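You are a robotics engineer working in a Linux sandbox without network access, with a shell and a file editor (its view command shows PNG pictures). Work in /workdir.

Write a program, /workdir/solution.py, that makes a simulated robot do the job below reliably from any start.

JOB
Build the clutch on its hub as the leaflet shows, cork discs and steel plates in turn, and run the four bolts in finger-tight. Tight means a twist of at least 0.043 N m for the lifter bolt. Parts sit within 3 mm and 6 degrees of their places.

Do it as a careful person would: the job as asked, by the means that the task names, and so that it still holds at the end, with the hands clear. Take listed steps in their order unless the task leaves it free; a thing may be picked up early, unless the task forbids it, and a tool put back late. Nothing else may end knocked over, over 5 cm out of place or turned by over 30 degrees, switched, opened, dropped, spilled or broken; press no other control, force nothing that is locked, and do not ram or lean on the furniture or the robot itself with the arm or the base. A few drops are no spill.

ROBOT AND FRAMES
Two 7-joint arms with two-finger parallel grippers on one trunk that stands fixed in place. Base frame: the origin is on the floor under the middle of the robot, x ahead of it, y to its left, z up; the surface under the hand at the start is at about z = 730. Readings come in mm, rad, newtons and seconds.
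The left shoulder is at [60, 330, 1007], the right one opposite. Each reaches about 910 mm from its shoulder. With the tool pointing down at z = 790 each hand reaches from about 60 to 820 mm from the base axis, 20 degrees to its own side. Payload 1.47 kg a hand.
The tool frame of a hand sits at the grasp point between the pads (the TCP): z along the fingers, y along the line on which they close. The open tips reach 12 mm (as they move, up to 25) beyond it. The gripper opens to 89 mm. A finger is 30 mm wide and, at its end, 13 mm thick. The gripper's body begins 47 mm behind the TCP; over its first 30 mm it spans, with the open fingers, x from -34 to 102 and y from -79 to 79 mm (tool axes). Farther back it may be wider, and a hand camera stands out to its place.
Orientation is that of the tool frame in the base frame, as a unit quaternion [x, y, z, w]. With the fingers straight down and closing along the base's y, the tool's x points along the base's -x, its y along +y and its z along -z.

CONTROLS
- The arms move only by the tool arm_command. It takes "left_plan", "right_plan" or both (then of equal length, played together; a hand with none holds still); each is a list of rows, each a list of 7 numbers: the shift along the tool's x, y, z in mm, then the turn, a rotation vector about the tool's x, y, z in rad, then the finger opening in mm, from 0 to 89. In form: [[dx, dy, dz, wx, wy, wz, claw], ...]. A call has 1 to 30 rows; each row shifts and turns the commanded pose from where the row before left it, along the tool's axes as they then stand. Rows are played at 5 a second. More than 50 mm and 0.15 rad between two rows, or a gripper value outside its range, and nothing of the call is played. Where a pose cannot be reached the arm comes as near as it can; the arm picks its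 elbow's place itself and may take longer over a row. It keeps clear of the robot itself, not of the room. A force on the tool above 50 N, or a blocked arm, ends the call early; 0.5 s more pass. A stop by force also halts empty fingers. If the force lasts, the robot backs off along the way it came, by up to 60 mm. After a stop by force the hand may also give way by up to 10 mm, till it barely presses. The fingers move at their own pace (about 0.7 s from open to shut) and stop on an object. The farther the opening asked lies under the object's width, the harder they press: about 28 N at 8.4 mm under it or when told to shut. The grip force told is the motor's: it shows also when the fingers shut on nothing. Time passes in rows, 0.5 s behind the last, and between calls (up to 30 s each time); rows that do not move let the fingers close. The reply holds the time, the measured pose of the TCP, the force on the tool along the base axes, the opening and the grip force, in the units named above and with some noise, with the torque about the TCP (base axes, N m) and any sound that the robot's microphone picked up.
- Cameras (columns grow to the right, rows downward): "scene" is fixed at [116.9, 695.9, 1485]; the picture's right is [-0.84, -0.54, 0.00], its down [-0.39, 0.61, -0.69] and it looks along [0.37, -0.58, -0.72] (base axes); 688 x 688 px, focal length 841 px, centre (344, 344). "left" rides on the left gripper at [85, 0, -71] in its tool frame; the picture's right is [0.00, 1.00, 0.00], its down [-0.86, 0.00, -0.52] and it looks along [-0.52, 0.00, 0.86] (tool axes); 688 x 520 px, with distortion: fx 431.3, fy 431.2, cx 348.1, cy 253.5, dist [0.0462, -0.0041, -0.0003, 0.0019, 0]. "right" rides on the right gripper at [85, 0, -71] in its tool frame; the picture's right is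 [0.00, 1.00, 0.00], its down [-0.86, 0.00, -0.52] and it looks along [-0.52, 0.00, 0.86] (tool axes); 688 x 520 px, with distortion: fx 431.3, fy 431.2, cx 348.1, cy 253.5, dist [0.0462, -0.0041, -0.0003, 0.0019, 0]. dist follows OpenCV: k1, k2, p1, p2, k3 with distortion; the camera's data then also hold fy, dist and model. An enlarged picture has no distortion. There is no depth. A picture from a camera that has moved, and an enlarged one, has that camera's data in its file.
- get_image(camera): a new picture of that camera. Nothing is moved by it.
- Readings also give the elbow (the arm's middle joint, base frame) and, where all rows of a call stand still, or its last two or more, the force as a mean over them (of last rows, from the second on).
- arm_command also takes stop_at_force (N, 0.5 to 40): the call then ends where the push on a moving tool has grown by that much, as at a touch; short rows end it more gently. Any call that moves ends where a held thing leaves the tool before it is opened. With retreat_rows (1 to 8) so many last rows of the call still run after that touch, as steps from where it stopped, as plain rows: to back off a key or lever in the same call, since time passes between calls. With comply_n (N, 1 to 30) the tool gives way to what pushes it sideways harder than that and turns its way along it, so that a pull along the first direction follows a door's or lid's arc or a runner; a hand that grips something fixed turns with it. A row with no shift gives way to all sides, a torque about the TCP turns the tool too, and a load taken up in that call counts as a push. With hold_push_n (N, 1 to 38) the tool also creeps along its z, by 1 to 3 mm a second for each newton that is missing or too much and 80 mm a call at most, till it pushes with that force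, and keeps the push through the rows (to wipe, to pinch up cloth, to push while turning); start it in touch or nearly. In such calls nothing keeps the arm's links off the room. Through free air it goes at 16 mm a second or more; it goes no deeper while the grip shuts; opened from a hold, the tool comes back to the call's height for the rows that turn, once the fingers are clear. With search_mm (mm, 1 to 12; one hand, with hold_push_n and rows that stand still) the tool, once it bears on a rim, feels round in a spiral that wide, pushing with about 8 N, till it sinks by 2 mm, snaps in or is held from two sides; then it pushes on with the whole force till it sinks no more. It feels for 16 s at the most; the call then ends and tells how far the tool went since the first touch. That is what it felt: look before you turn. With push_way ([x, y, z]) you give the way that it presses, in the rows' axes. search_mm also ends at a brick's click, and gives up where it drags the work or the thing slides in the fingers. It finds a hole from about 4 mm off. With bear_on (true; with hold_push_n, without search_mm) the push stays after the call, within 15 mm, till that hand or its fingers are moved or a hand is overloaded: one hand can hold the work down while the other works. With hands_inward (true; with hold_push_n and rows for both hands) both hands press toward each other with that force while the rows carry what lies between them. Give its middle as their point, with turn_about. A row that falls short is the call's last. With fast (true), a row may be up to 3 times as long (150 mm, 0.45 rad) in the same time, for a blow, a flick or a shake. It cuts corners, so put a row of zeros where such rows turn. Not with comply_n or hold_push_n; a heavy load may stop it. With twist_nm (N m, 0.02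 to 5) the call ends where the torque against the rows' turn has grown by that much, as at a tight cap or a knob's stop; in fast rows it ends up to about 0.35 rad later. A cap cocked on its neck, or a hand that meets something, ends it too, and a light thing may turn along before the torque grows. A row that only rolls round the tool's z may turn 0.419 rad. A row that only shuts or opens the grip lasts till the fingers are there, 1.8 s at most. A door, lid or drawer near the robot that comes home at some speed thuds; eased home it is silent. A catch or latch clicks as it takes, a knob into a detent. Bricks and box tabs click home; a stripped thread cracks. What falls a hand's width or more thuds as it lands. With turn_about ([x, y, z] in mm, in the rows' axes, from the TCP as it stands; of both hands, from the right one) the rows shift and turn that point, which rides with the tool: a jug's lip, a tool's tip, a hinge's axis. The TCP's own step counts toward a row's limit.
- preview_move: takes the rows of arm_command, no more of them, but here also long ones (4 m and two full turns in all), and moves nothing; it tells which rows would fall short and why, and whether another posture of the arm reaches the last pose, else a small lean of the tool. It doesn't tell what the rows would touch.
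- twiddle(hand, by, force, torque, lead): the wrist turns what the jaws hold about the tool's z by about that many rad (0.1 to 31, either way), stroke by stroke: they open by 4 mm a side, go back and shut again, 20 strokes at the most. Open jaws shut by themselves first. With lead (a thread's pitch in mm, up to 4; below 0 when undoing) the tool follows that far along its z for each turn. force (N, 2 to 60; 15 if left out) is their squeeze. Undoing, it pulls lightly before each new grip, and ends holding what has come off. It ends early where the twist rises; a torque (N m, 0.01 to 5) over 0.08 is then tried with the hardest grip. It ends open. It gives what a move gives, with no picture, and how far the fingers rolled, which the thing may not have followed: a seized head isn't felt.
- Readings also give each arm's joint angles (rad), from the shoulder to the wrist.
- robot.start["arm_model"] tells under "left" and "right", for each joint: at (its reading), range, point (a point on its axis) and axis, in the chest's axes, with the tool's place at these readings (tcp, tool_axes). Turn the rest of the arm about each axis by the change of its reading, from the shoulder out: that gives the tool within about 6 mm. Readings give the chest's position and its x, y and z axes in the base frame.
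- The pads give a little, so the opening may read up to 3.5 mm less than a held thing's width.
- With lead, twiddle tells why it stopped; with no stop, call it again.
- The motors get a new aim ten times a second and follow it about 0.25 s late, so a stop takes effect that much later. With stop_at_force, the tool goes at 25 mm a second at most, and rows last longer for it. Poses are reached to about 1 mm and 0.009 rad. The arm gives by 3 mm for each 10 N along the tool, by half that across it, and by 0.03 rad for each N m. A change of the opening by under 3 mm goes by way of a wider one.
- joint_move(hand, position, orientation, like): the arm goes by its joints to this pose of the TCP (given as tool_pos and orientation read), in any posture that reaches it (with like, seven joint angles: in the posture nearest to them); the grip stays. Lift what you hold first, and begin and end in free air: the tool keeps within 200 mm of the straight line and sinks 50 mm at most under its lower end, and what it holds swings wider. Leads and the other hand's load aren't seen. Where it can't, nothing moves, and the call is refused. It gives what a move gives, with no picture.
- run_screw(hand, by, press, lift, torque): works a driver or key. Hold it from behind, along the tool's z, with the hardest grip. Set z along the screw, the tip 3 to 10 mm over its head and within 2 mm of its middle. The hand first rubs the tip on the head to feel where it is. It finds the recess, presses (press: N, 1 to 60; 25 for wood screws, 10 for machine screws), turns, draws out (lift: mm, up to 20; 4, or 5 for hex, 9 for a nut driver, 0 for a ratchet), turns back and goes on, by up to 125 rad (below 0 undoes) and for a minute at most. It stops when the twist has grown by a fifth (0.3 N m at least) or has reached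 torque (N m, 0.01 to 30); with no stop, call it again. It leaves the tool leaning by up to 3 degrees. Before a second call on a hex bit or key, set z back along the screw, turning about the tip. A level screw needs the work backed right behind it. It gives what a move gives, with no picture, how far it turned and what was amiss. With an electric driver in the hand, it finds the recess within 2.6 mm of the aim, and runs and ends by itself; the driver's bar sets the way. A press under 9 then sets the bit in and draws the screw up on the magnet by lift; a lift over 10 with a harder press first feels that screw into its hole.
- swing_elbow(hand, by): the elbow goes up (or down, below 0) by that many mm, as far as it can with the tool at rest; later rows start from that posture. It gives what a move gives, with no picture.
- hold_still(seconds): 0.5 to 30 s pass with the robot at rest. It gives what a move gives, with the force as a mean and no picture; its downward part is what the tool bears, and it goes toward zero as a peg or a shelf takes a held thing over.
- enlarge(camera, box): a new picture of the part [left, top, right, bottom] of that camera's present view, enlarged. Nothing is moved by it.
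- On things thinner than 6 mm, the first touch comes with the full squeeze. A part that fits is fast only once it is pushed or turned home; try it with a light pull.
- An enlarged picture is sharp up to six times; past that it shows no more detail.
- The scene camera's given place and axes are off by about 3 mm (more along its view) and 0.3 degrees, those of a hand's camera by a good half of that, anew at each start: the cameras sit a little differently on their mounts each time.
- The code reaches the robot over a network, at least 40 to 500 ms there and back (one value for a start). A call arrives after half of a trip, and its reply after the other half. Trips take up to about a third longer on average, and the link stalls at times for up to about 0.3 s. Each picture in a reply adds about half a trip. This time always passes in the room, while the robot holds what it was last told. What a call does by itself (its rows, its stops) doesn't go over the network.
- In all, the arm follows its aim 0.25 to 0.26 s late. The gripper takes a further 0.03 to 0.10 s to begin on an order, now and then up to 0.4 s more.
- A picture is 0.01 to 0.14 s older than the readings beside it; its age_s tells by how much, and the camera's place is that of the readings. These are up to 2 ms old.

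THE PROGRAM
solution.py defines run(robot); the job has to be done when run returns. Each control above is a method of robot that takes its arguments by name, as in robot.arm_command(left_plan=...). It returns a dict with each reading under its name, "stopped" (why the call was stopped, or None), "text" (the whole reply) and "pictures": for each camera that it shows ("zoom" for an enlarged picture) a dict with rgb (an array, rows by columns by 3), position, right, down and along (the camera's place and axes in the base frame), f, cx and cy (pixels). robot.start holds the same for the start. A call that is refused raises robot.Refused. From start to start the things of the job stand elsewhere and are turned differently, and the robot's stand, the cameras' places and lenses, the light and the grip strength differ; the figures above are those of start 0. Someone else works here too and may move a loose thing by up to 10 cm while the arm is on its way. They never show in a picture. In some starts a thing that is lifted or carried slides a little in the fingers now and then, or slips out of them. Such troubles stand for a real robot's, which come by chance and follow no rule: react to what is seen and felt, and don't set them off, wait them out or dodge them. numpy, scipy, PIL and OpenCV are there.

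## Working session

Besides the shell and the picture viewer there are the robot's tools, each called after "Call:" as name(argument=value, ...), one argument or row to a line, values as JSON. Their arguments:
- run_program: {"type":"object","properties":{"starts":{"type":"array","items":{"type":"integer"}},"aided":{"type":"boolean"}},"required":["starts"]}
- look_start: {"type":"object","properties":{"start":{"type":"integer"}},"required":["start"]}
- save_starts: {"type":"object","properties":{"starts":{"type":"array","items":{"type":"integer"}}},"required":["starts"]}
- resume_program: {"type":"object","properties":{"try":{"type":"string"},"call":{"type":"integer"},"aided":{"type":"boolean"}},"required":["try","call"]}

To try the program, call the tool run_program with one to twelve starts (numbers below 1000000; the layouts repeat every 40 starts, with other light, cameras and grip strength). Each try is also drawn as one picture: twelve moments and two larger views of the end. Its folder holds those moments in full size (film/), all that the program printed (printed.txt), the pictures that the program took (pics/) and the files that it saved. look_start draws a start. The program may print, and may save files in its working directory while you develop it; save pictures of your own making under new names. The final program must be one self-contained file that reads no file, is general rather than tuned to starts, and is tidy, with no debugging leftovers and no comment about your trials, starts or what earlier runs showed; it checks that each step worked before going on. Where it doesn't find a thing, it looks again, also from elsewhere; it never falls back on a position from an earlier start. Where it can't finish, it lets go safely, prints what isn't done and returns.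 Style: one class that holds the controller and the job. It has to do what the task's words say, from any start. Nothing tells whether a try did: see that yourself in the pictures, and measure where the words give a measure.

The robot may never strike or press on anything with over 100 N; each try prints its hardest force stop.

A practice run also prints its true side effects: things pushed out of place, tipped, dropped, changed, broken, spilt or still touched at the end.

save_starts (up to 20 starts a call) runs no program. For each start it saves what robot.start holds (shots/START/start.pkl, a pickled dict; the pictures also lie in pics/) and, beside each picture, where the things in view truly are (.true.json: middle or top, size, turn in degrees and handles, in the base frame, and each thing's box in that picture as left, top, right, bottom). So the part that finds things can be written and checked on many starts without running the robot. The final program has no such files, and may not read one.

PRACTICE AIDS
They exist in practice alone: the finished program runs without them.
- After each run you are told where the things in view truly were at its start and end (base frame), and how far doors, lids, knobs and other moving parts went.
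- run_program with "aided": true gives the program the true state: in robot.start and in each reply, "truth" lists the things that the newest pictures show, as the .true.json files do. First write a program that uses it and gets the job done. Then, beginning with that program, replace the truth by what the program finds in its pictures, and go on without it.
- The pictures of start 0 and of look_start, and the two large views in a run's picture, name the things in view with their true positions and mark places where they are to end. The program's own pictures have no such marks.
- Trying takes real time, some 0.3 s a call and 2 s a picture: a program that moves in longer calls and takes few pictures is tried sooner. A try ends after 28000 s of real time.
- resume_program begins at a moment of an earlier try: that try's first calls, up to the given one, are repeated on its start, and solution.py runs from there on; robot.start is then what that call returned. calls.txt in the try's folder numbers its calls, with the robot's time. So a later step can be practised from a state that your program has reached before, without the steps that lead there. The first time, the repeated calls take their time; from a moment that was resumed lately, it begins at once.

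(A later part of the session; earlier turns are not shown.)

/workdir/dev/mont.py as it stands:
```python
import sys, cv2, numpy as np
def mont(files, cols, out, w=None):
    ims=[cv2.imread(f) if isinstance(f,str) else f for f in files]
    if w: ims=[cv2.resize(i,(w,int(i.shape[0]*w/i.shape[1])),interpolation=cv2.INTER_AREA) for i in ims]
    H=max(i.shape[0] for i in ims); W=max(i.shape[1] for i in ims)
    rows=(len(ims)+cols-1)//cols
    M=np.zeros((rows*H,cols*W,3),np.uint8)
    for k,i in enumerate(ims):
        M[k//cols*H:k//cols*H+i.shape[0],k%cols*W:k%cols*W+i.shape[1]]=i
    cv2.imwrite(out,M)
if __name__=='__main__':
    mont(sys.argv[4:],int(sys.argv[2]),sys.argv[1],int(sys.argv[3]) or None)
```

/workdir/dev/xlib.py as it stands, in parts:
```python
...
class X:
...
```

View /workdir/view/m1.png

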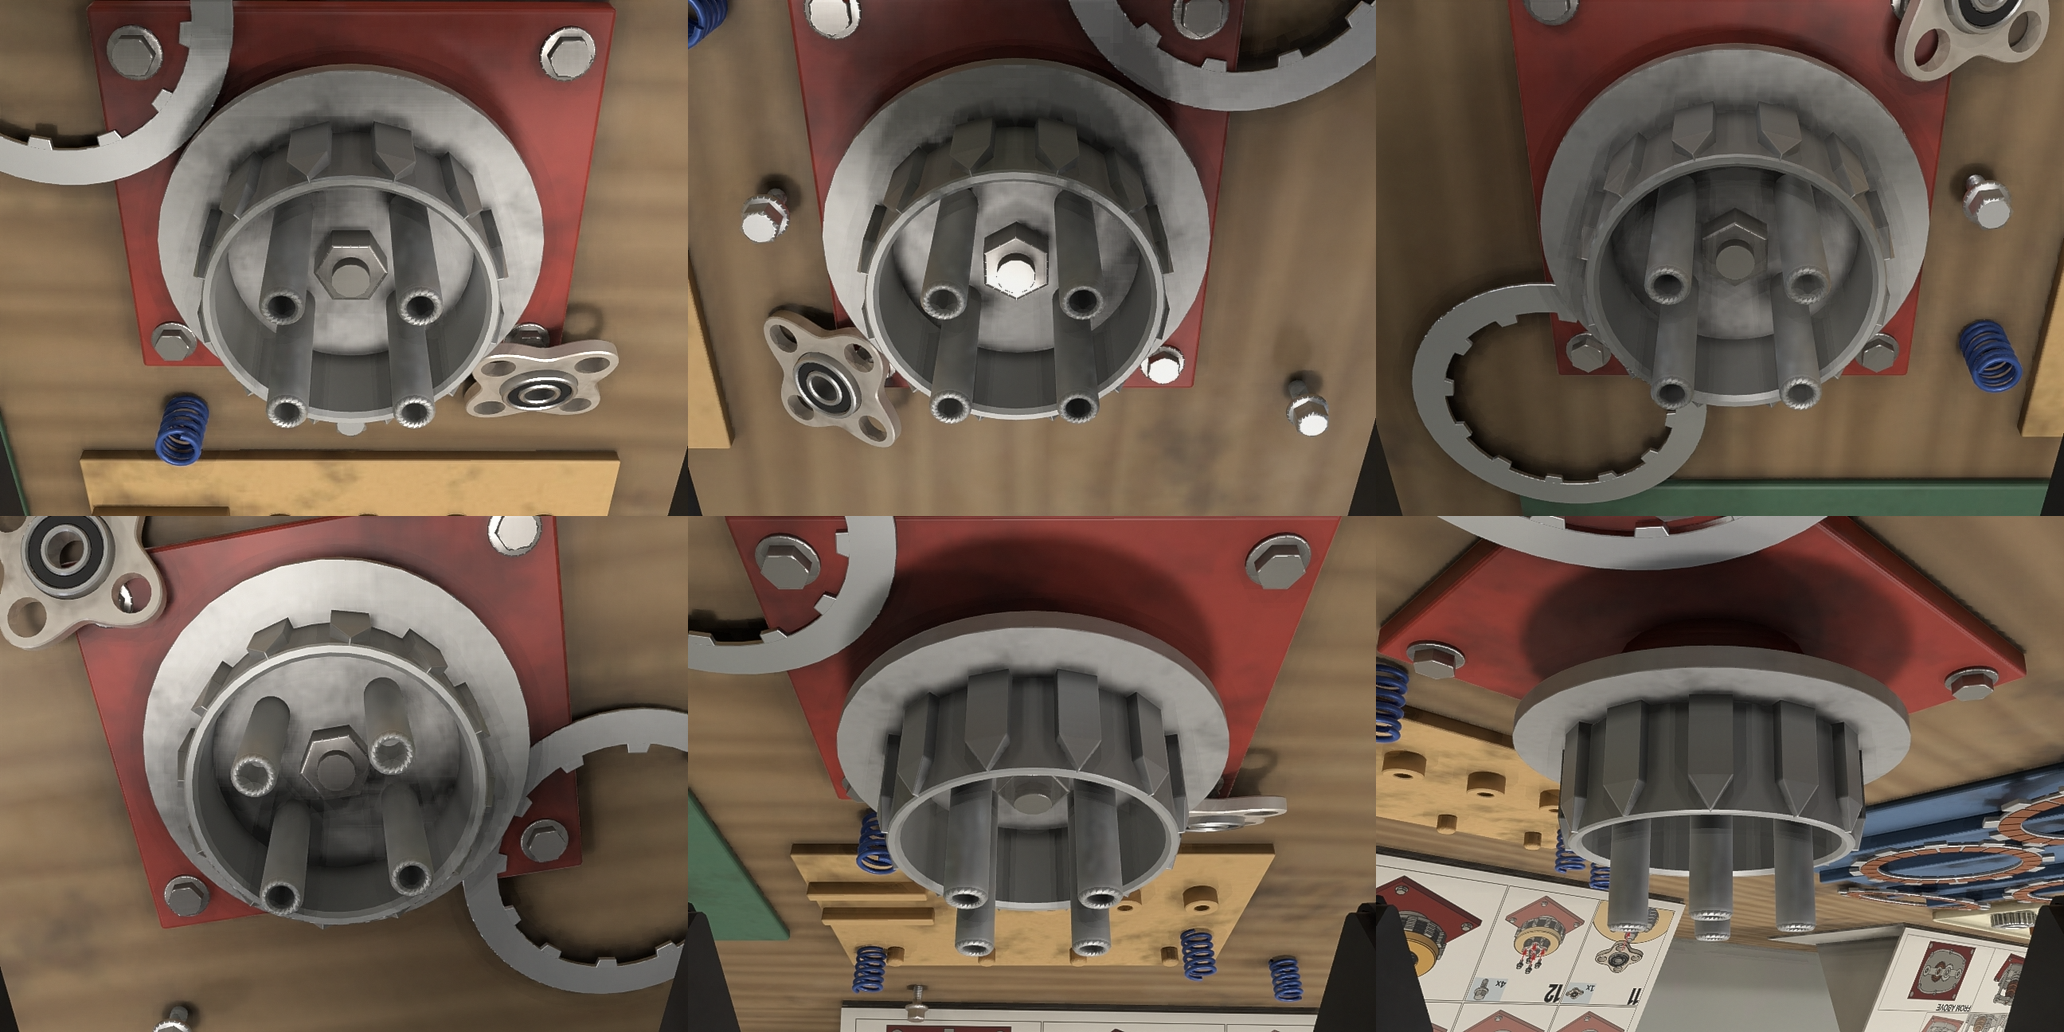

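View /workdir/view/m2.png

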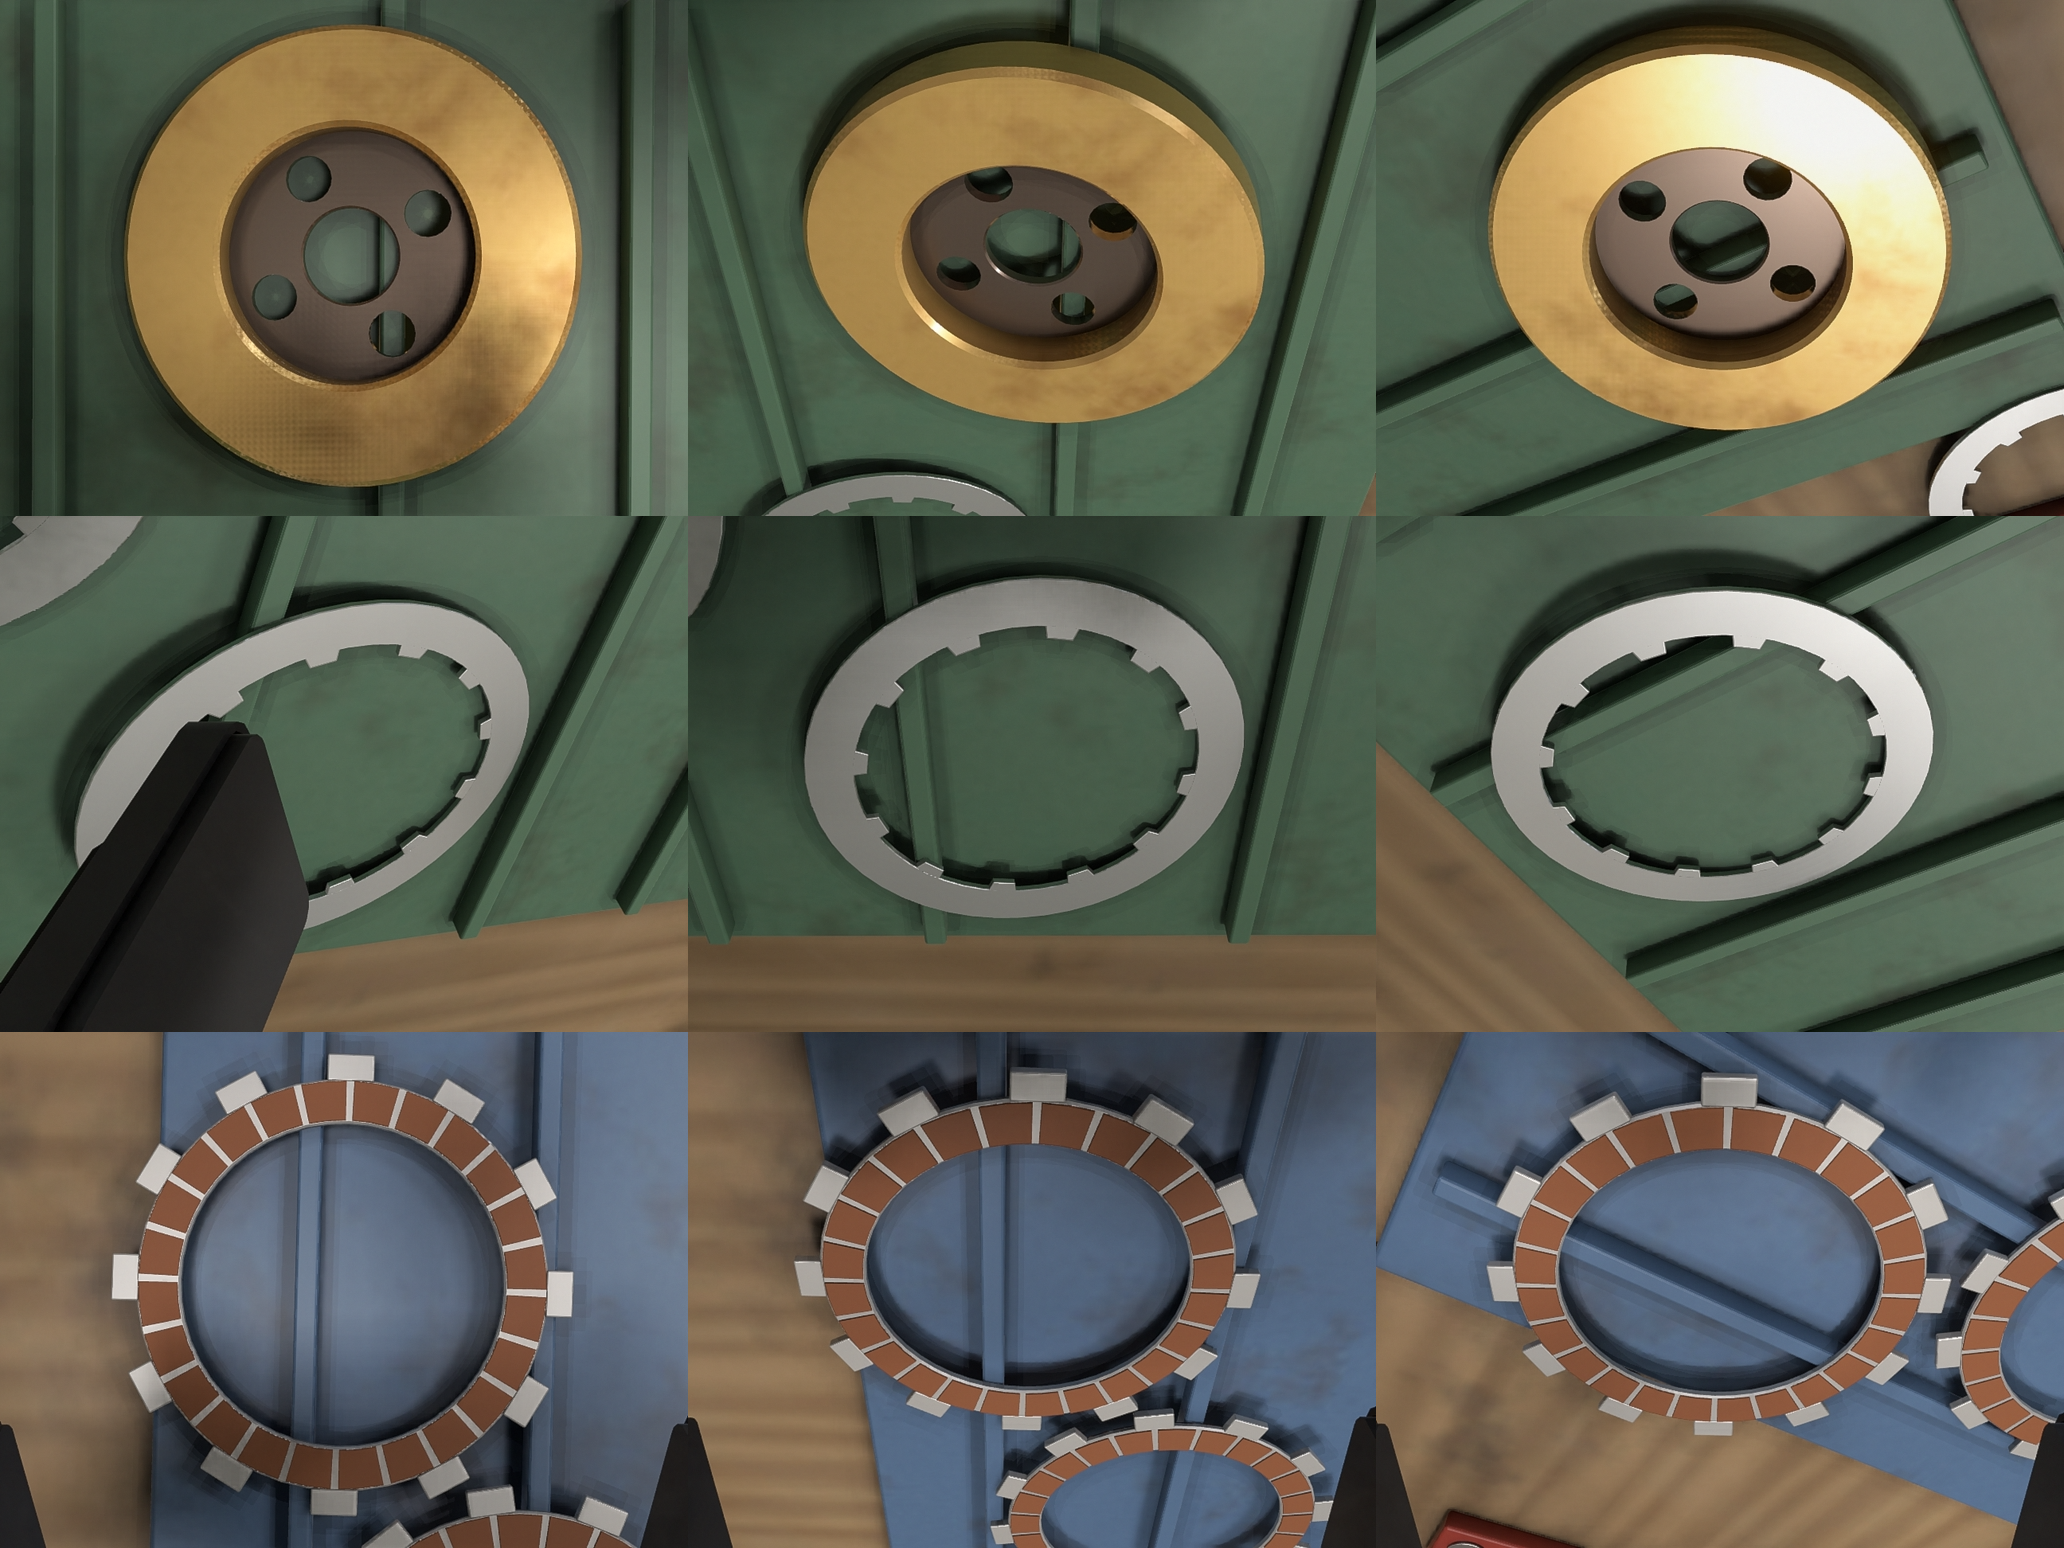

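View /workdir/view/m3.png

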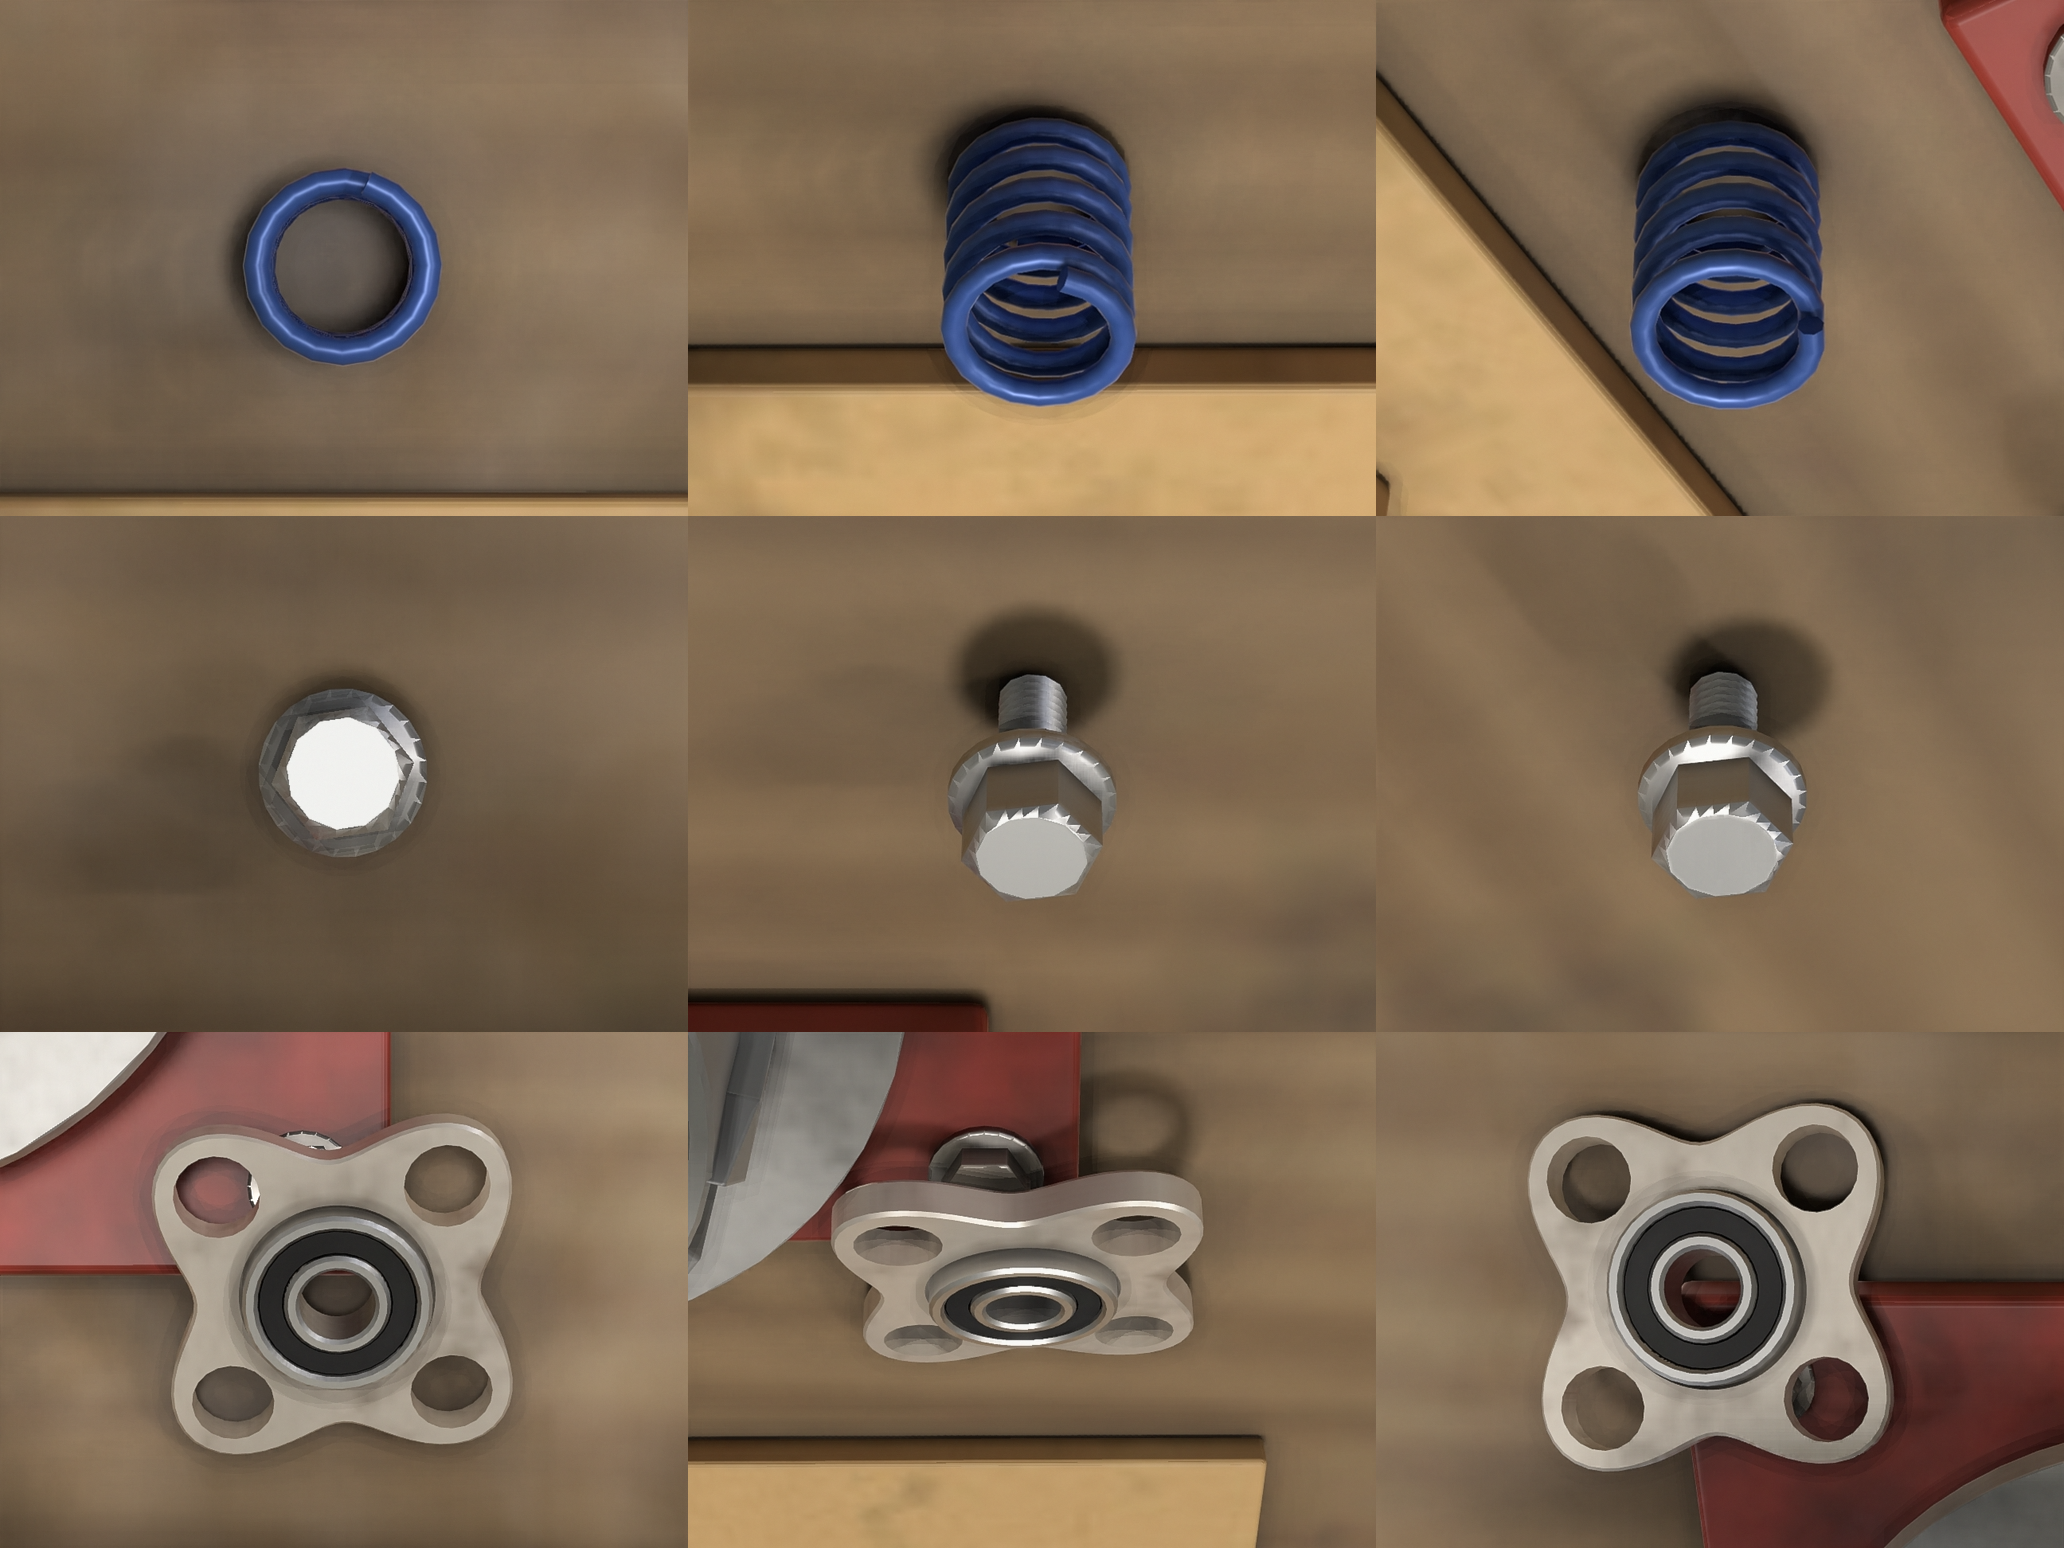

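```bash
cd /workdir && cat > dev/meas.py <<'E'
import pickle,numpy as np,sys,cv2
from scipy.spatial.transform import Rotation as Rot
from scipy.optimize import least_squares
from scipy.ndimage import map_coordinates
np.set_printoptions(precision=2,suppress=True,linewidth=200)
class Cam:
    def __init__(s,c):
        s.rgb=c['rgb']; s.p=np.array(c['position']); A=np.array([c['right'],c['down'],c['along']]); U,_,V=np.linalg.svd(A); s.A=U@V; s.f=c['f']; s.c=np.array([c['cx'],c['cy']])
        s.im=cv2.GaussianBlur(s.rgb.astype(np.float32),(0,0),.7)
    def proj(s,P):
        q=(P-s.p)@s.A.T; return s.c+s.f*q[...,:2]/q[...,2:]-.5
    def ray(s,uv): return np.append((np.array(uv)+.5-s.c)/s.f,1)@s.A
    def samp(s,uv): return np.stack([map_coordinates(s.im[...,k],[uv[...,1],uv[...,0]],order=1,mode='nearest') for k in range(3)],-1)
def views(run,tag):
    L=pickle.load(open(f'/workdir/runs/{run}/log.pkl','rb')); out=[]
    for l in L:
        if l['name']=='enlarge' and l['tag']==tag:
            c=Cam(l['pics']['zoom']); h=l['args']['camera']; c.tp=np.array(l['state'][h+'_tool_pos']); c.tR=Rot.from_quat(l['state'][h+'_orientation']).as_matrix(); c.q=l['state'][h+'_joint angles']; out.append(c)
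    return out
def tri(cs,uvs):
    A=np.zeros((3,3));b=np.zeros(3)
    for c,uv in zip(cs,uvs):
        d=c.ray(uv);d/=np.linalg.norm(d);M=np.eye(3)-np.outer(d,d);A+=M;b+=M@c.p
    return np.linalg.solve(A,b)
def circ(r,z,c=(0,0),n=60):
    a=np.arange(n)*2*np.pi/n; return np.c_[c[0]+r*np.cos(a),c[1]+r*np.sin(a),np.full(n,z)],np.c_[-np.sin(a),np.cos(a),0*a]
def search(c,P,T,w):
    uv=c.proj(P); t=c.proj(P+.1*T)-uv; t/=np.linalg.norm(t,axis=1)[:,None]; n=np.c_[t[:,1],-t[:,0]]
    s=np.arange(-w-1,w+1.01,.5); I=c.samp(uv[:,None]+s[None,:,None]*n[:,None]); g=np.linalg.norm(I[:,2:]-I[:,:-2],axis=-1); s=s[1:-1]
    k=np.clip((g*np.exp(-.5*(s/w)**2)).argmax(1),1,len(s)-2); i=np.arange(len(k)); a,b,d=g[i,k-1],g[i,k],g[i,k+1]
    off=s[k]+.25*np.clip((a-d)/(a-2*b+d-1e-6),-1,1); return uv+off[:,None]*n,n,(b>5)&(b>=a)&(b>=d)
def draw(c,P,col=(0,255,0),im=None,sc=1):
    im=cv2.resize(c.rgb[...,::-1].copy(),None,fx=sc,fy=sc,interpolation=cv2.INTER_CUBIC) if im is None else im
    for u in (c.proj(P)+.5)*sc-.5: cv2.circle(im,(int(u[0]*16),int(u[1]*16)),12,col,-1,cv2.LINE_AA,4)
    return im
def fitall(V,model,d0,poses,fixed=(),ws=(8,5,3,2,2)):
    keys=[k for k in d0 if k not in fixed]; d=dict(d0); poses=[np.array(p,float) for p in poses]
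    def un(x): return {**d,**dict(zip(keys,x))},x[len(keys):].reshape(-1,6)
    def world(dd,p,c):
        R=Rot.from_rotvec(p[3:]).as_matrix(); P,T,vis=model(dd,R.T@(c.p-p[:3])); return P@R.T+p[:3],T@R.T,vis
    x=np.r_[[d[k] for k in keys],np.ravel(poses)]
    for w in ws:
        dd,ps=un(x); obs=[]
        for c,p in zip(V,ps):
            P,T,vis=world(dd,p,c); q,n,ok=search(c,P,T,w); obs.append((q,n,ok&vis))
        x0=x.copy()
        def res(x):
            dd,ps=un(x); return np.concatenate([((c.proj(world(dd,p,c)[0])-q)*n).sum(1)[ok] for c,p,(q,n,ok) in zip(V,ps,obs)]+[(x-x0)*.05])
        r=least_squares(res,x,loss='cauchy',f_scale=max(.4,w/4),x_scale='jac',max_nfev=15); x=r.x
    dd,ps=un(x); print('med',np.median(abs(r.fun)),{k:round(float(v),2) for k,v in dd.items()})
    ims=[]
    for c,p in zip(V,ps):
        P,T,vis=world(dd,p,c); ims.append(draw(c,P[vis]))
    return dd,ps,ims
E
python3 - <<'E'
import sys; sys.path.insert(0,'/workdir/dev')
from meas import *
from mont import mont
V=views('005_start0','hub')
A=tri([V[1],V[5],V[2]],[(282,305),(962-688,893-516),(1081-688,299)]); B=tri([V[1],V[5]],[(414,411),(1089-688,945-516)]); print(A,B)
print(tri([V[1],V[5]],[(351,176),(1032-688,771-516)]),tri([V[1],V[5]],[(351,73),(1032-688,625-516)]), tri([V[1],V[5]],[(350,274),(1032-688,800-516)]))
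print(tri([V[1],V[5]],[(131,60),(786-688,572-516)]),tri([V[1],V[5]],[(570,58),(1279-688,572-516)]),tri([V[1],V[5]],[(173,345),(173,345)]))
E
```

```text
[414.99 -41.48 811.27] [444.88 -11.11 811.99]
[391.95 -26.1  793.48] [378.12 -26.11 763.85] [427.49 -26.16 778.47]
[381.9  -85.69 742.07] [380.68  32.92 743.57] [443.37 -72.92 788.32]
```

```bash
cd /workdir && cat > dev/m_hub.py <<'E'
import sys; sys.path.insert(0,'/workdir/dev')
from meas import *
from mont import mont
V=views('005_start0','hub')[:6]
def model(d,c):
    L=[circ(d['rf'],d['zf']),circ(d['rdo'],d['zd']),circ(d['rdi'],d['zd'])]
    for sx in(-1,1):
        for sy in(-1,1): L+=[circ(d['rh'],d['zp'],(sx*d['a'],sy*d['a']),16),circ(d['rp'],d['zp']-d['ch'],(sx*d['a'],sy*d['a']),16)]
    t=np.linspace(-.85,.85,20)*d['b']
    for s in(-1,1): L+=[(np.c_[t,0*t+s*d['b'],0*t],np.tile([1.,0,0],(20,1))),(np.c_[0*t+s*d['b'],t,0*t],np.tile([0,1.,0],(20,1)))]
    P=np.vstack([l[0] for l in L]);T=np.vstack([l[1] for l in L]); vis=np.ones(len(P),bool)
    for z,r in((d['zd'],d['rdo']+1),(d['zf'],d['rf'])):
        k=(z-P[:,2])/(c[2]-P[:,2]); Q=P+k[:,None]*(c-P); vis&=~((k>1e-3)&(np.hypot(Q[:,0],Q[:,1])<r))
    return P,T,vis
d=dict(rf=51,zf=25.5,rdo=36,rdi=34,zd=55,rh=3,rp=5,ch=.8,zp=73.5,a=15,b=65)
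dd,ps,ims=fitall(V,model,d,[[429.5,-26.3,738,0,0,0]]*len(V),fixed=('rf',),ws=(10,8,5,3,2,2))
ps[:,3:]*=1000;print(ps)
mont(ims,3,'/workdir/view/m1.png')
ps[:,3:]/=1000
# camera pose in hub frame vs readings
for c,p in zip(V,ps):
    R=Rot.from_rotvec(p[3:]).as_matrix(); cam=R.T@(c.p-p[:3])+ps[:,:3].mean(0); A=c.A@R
    print(c.tR.T@(cam-c.tp),c.tR.T@(cam-c.p),1000*c.tR.T@A[2],1000*c.tR.T@A[0])
E
python3 dev/m_hub.py
```

```text
med 0.19064086990899326 {'rf': 51.0, 'zf': 23.24, 'rdo': 33.7, 'rdi': 33.7, 'zd': 48.84, 'rh': 3.28, 'rp': 3.31, 'ch': -0.05, 'zp': 68.61, 'a': 14.53, 'b': 60.01}
[[430.11 -26.77 750.8   -3.47  -1.41  -0.08]
 [425.42 -25.82 750.05  -0.41  -4.37   0.93]
 [429.95 -30.1  749.7    4.3    0.26  -3.15]
 [429.43 -22.27 750.7  -27.55  -2.03   3.57]
 [432.75 -25.49 750.35  -3.85   3.8   -4.11]
 [422.62 -26.13 746.31   1.91  22.22  -3.23]]
[ 85.93  -2.03 -70.72] [ 0.61 -0.16  1.7 ] [-515.75    2.29  856.73] [   1.74 1000.     -1.63]
[ 81.38  -1.46 -72.56] [-3.87 -0.26 -0.09] [-514.15    0.21  857.7 ] [   1.23 1000.      0.5 ]
[ 81.2    2.98 -72.15] [-4.9   1.28 -0.41] [-512.      1.38  858.98] [  3.28 999.99   0.35]
[ 73.72  -1.14 -74.08] [-9.58 -0.24 -1.88] [-494.16   -4.28  869.36] [ -3.53 999.99   2.92]
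[ 80.33   2.86 -72.62] [-4.9   2.05 -0.39] [-514.47   -2.67  857.51] [  1.41 999.99   3.96]
[ 82.44  -0.43 -70.93] [-2.39 -0.23  1.43] [-534.73    1.79  845.02] [  4.63 999.99   0.81]
```

View /workdir/view/m1.png

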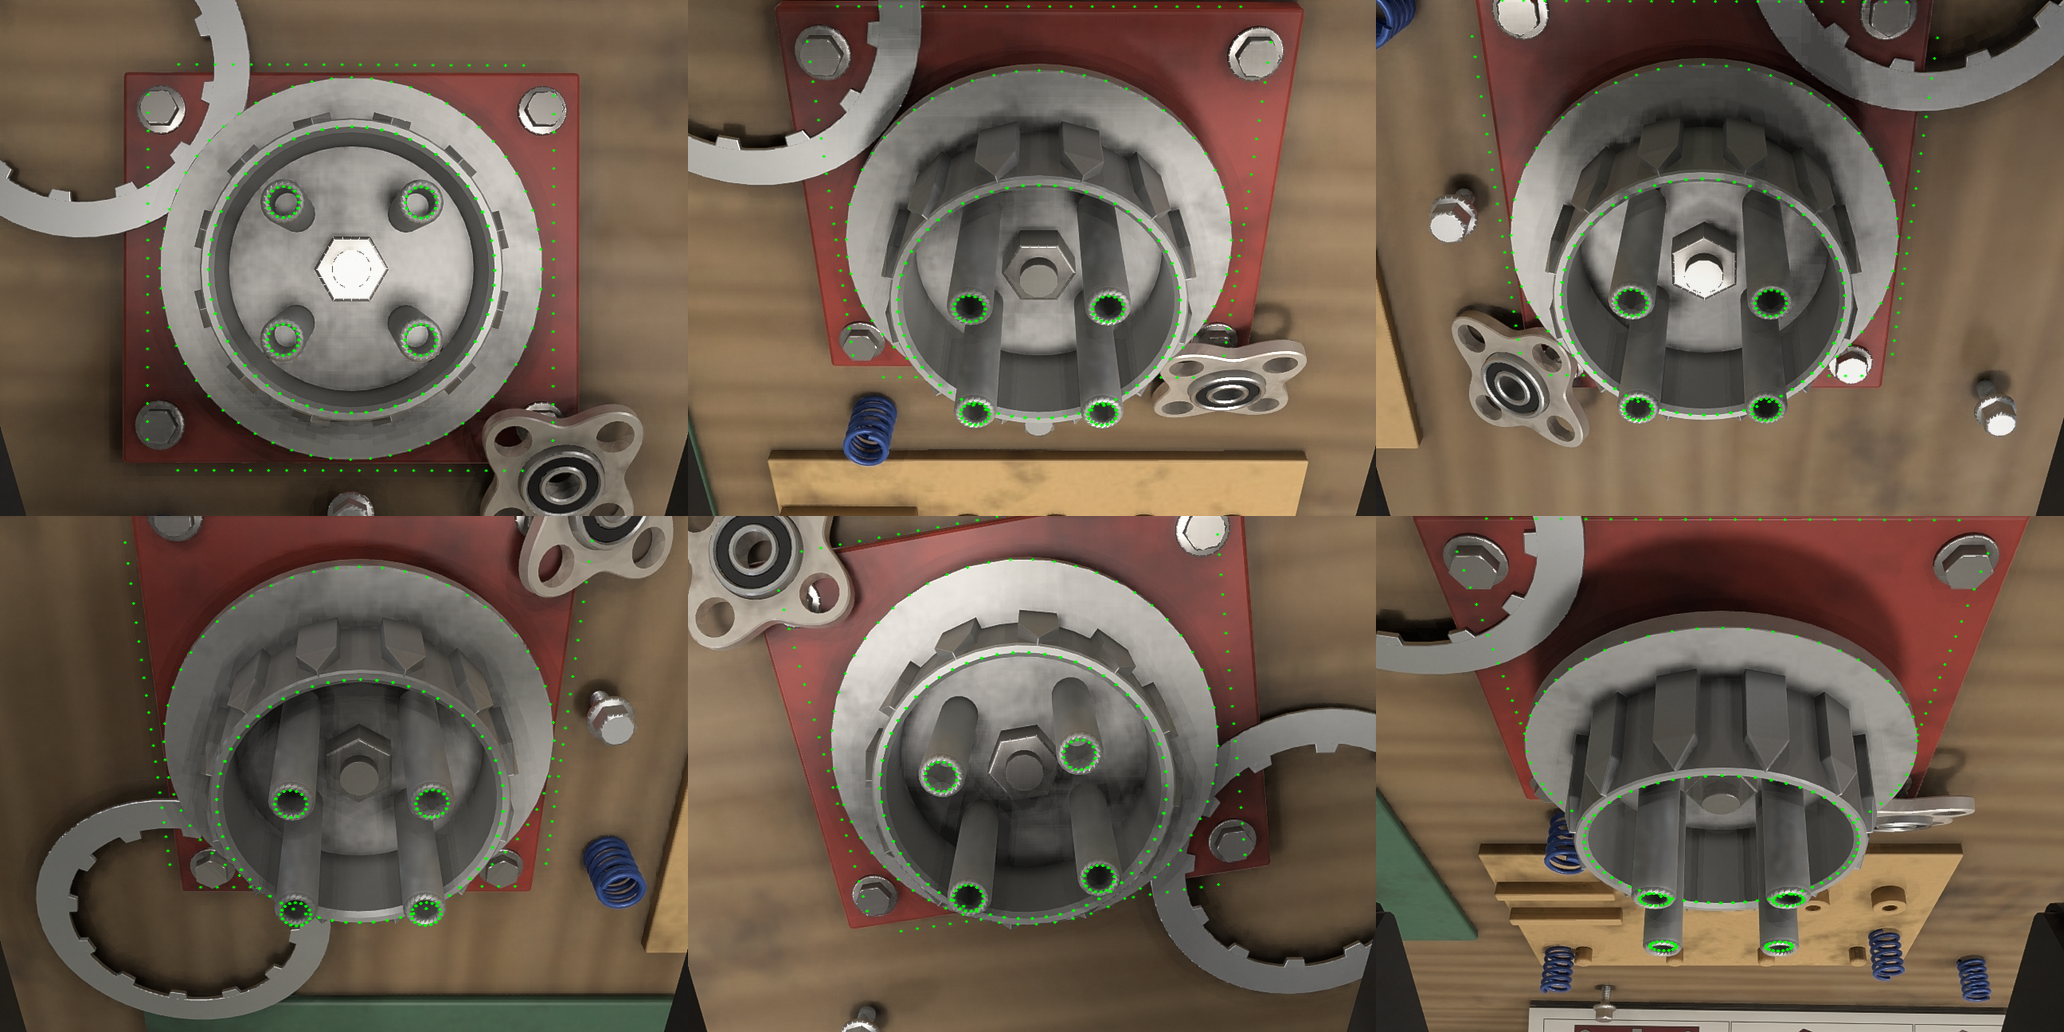

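```bash
cd /workdir && cat > dev/m_hub.py <<'E'
import sys; sys.path.insert(0,'/workdir/dev')
from meas import *
from mont import mont
V=views('005_start0','hub')[:6]
def model(d,c):
    L=[circ(d['rf'],d['zf']),circ(d['rdi']+2,d['zd']),circ(d['rdi'],d['zd'])]
    for sx in(-1,1):
        for sy in(-1,1): L+=[circ(d['rh'],d['zp'],(sx*d['a'],sy*d['a']),16)]
    t=np.linspace(-.85,.85,20)
    for s in(-1,1): L+=[(np.c_[t*d['bx'],0*t+s*d['by'],0*t],np.tile([1.,0,0],(20,1))),(np.c_[0*t+s*d['bx'],t*d['by'],0*t],np.tile([0,1.,0],(20,1)))]
    P=np.vstack([l[0] for l in L]);T=np.vstack([l[1] for l in L]); vis=np.ones(len(P),bool)
    for z,r in((d['zd'],d['rdi']+3),(d['zf'],d['rf'])):
        k=(z-P[:,2])/(c[2]-P[:,2]); Q=P+k[:,None]*(c-P); vis&=~((k>1e-3)&(np.hypot(Q[:,0],Q[:,1])<r))
    return P,T,vis
d=dict(rf=53,zf=26,rdi=35,zd=53,rh=3.4,zp=73.5,a=15.1,bx=60,by=70)
dd,ps,ims=fitall(V,model,d,[[429.5,-26.3,738,0,0,0]]*len(V),fixed=('rf',),ws=(8,6,4,3,2,2,2))
ps[:,3:]*=1000;print(ps)
mont(ims,3,'/workdir/view/m1.png')
ps[:,3:]/=1000
for c,p in zip(V,ps):
    R=Rot.from_rotvec(p[3:]).as_matrix(); print(p[:3]+R@[0,0,50], c.tR.T@(c.p-c.tp))
E
python3 dev/m_hub.py
cat > dev/m_parts.py <<'E'
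import sys; sys.path.insert(0,'/workdir/dev')
from meas import *
from mont import mont
def ortho(c,o,R,half,s):
    g=(np.arange(int(2*half*s))+.5)/s-half; X,Y=np.meshgrid(g,g); P=o+X[...,None]*R[:,0]-Y[...,None]*R[:,1]; uv=c.proj(P).astype(np.float32)
    return cv2.remap(c.rgb[...,::-1].copy(),uv[...,0],uv[...,1],cv2.INTER_CUBIC)
def cat(L): P=np.vstack([l[0] for l in L]);T=np.vstack([l[1] for l in L]); return P,T,np.ones(len(P),bool)
def arcs(r,a0,hw,n,z=0):
    a=np.radians((a0+30*np.arange(12))[:,None]+np.linspace(-hw,hw,n)).ravel(); return np.c_[r*np.cos(a),r*np.sin(a),0*a+z],np.c_[-np.sin(a),np.cos(a),0*a]
out=[]
V=views('005_start0','cork')
dd,ps,ims=fitall(V,lambda d,c:cat([circ(d['ri'],0),arcs(d['ro'],15,6,4),arcs(d['rt'],0,4,4)]),dict(ri=40,ro=51,rt=57),[[396,196,745.5,0,0,np.radians(-2)]]*3,fixed=('rt',));print(ps)
out+=[ims[1],ortho(V[0],ps[0,:3],Rot.from_rotvec(ps[0,3:]).as_matrix(),60,5)]
V=views('005_start0','steel')[1:]
best=None
p0=lambda sg:[563,-309,742,*(Rot.from_euler('x',sg*6.5,degrees=True)*Rot.from_euler('z',-100,degrees=True)).as_rotvec()]
dd,ps,ims=fitall(V,lambda d,c:cat([circ(d['ro'],0),arcs(d['ri'],15,7,4),arcs(d['rt'],0,2,3)]),dict(ri=40,ro=51,rt=37.5),[p0(-1)]*2,fixed=('ro',),ws=(12,8,5,3,2,2));print(ps)
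out+=[ims[1],ortho(V[0],ps[0,:3],Rot.from_rotvec(ps[0,3:]).as_matrix(),60,5)]
V=views('005_start0','gold')[:1]
p0=lambda sg:[418,-262,756,*(Rot.from_euler('x',sg*8,degrees=True)*Rot.from_euler('z',74,degrees=True)).as_rotvec()]
out+=[ortho(V[0],np.array(p0(-1)[:3]),Rot.from_rotvec(p0(-1)[3:]).as_matrix(),60,5)]
V=views('005_start0','star')
R=(Rot.from_euler('y',24,degrees=True)*Rot.from_euler('z',3,degrees=True)).as_matrix()
out+=[ortho(V[0],np.array([493,38,744.]),R,30,10)]
mont(out,3,'/workdir/view/m2.png')
E
python3 dev/m_parts.py
```

```text
med 0.36615718467244324 {'rf': 53.0, 'zf': 26.73, 'rdi': 35.02, 'zd': 53.04, 'rh': 3.38, 'zp': 73.36, 'a': 15.19, 'bx': 60.29, 'by': 70.6}
[[430.3  -26.77 738.68  -5.1   -1.88  -6.19]
 [429.68 -25.78 739.44  -1.29  -0.06  -0.53]
 [430.21 -26.09 739.07  -3.85  -3.29  -3.13]
 [429.46 -25.51 738.68  -0.94  -0.68   1.93]
 [429.94 -24.89 739.    -3.68   1.69  -3.55]
 [428.43 -26.23 738.92  -3.21  22.56  -6.95]]
[430.2  -26.51 788.68] [ 85.32  -1.87 -72.42]
[429.68 -25.71 789.44] [ 85.26  -1.2  -72.47]
[430.05 -25.9  789.07] [ 86.1    1.7  -71.74]
[429.42 -25.47 788.68] [ 83.3  -0.9 -72.2]
[430.02 -24.71 789.  ] [ 85.23   0.82 -72.23]
[429.56 -26.07 788.91] [ 84.83  -0.2  -72.36]
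med 0.27892840151132503 {'ri': 40.57, 'ro': 50.74, 'rt': 57.0}
[[392.46 194.36 745.95   0.04  -0.18  -0.19]
 [394.39 194.82 743.7   -0.     0.01  -0.08]
 [393.86 196.03 743.05   0.01   0.01   0.1 ]]
med 0.15370484283101074 {'ri': 40.14, 'ro': 51.0, 'rt': 37.22}
[[ 560.4  -309.91  746.54   -0.08   -0.1    -1.75]
 [ 561.63 -312.79  746.62   -0.08   -0.09   -1.72]]
```

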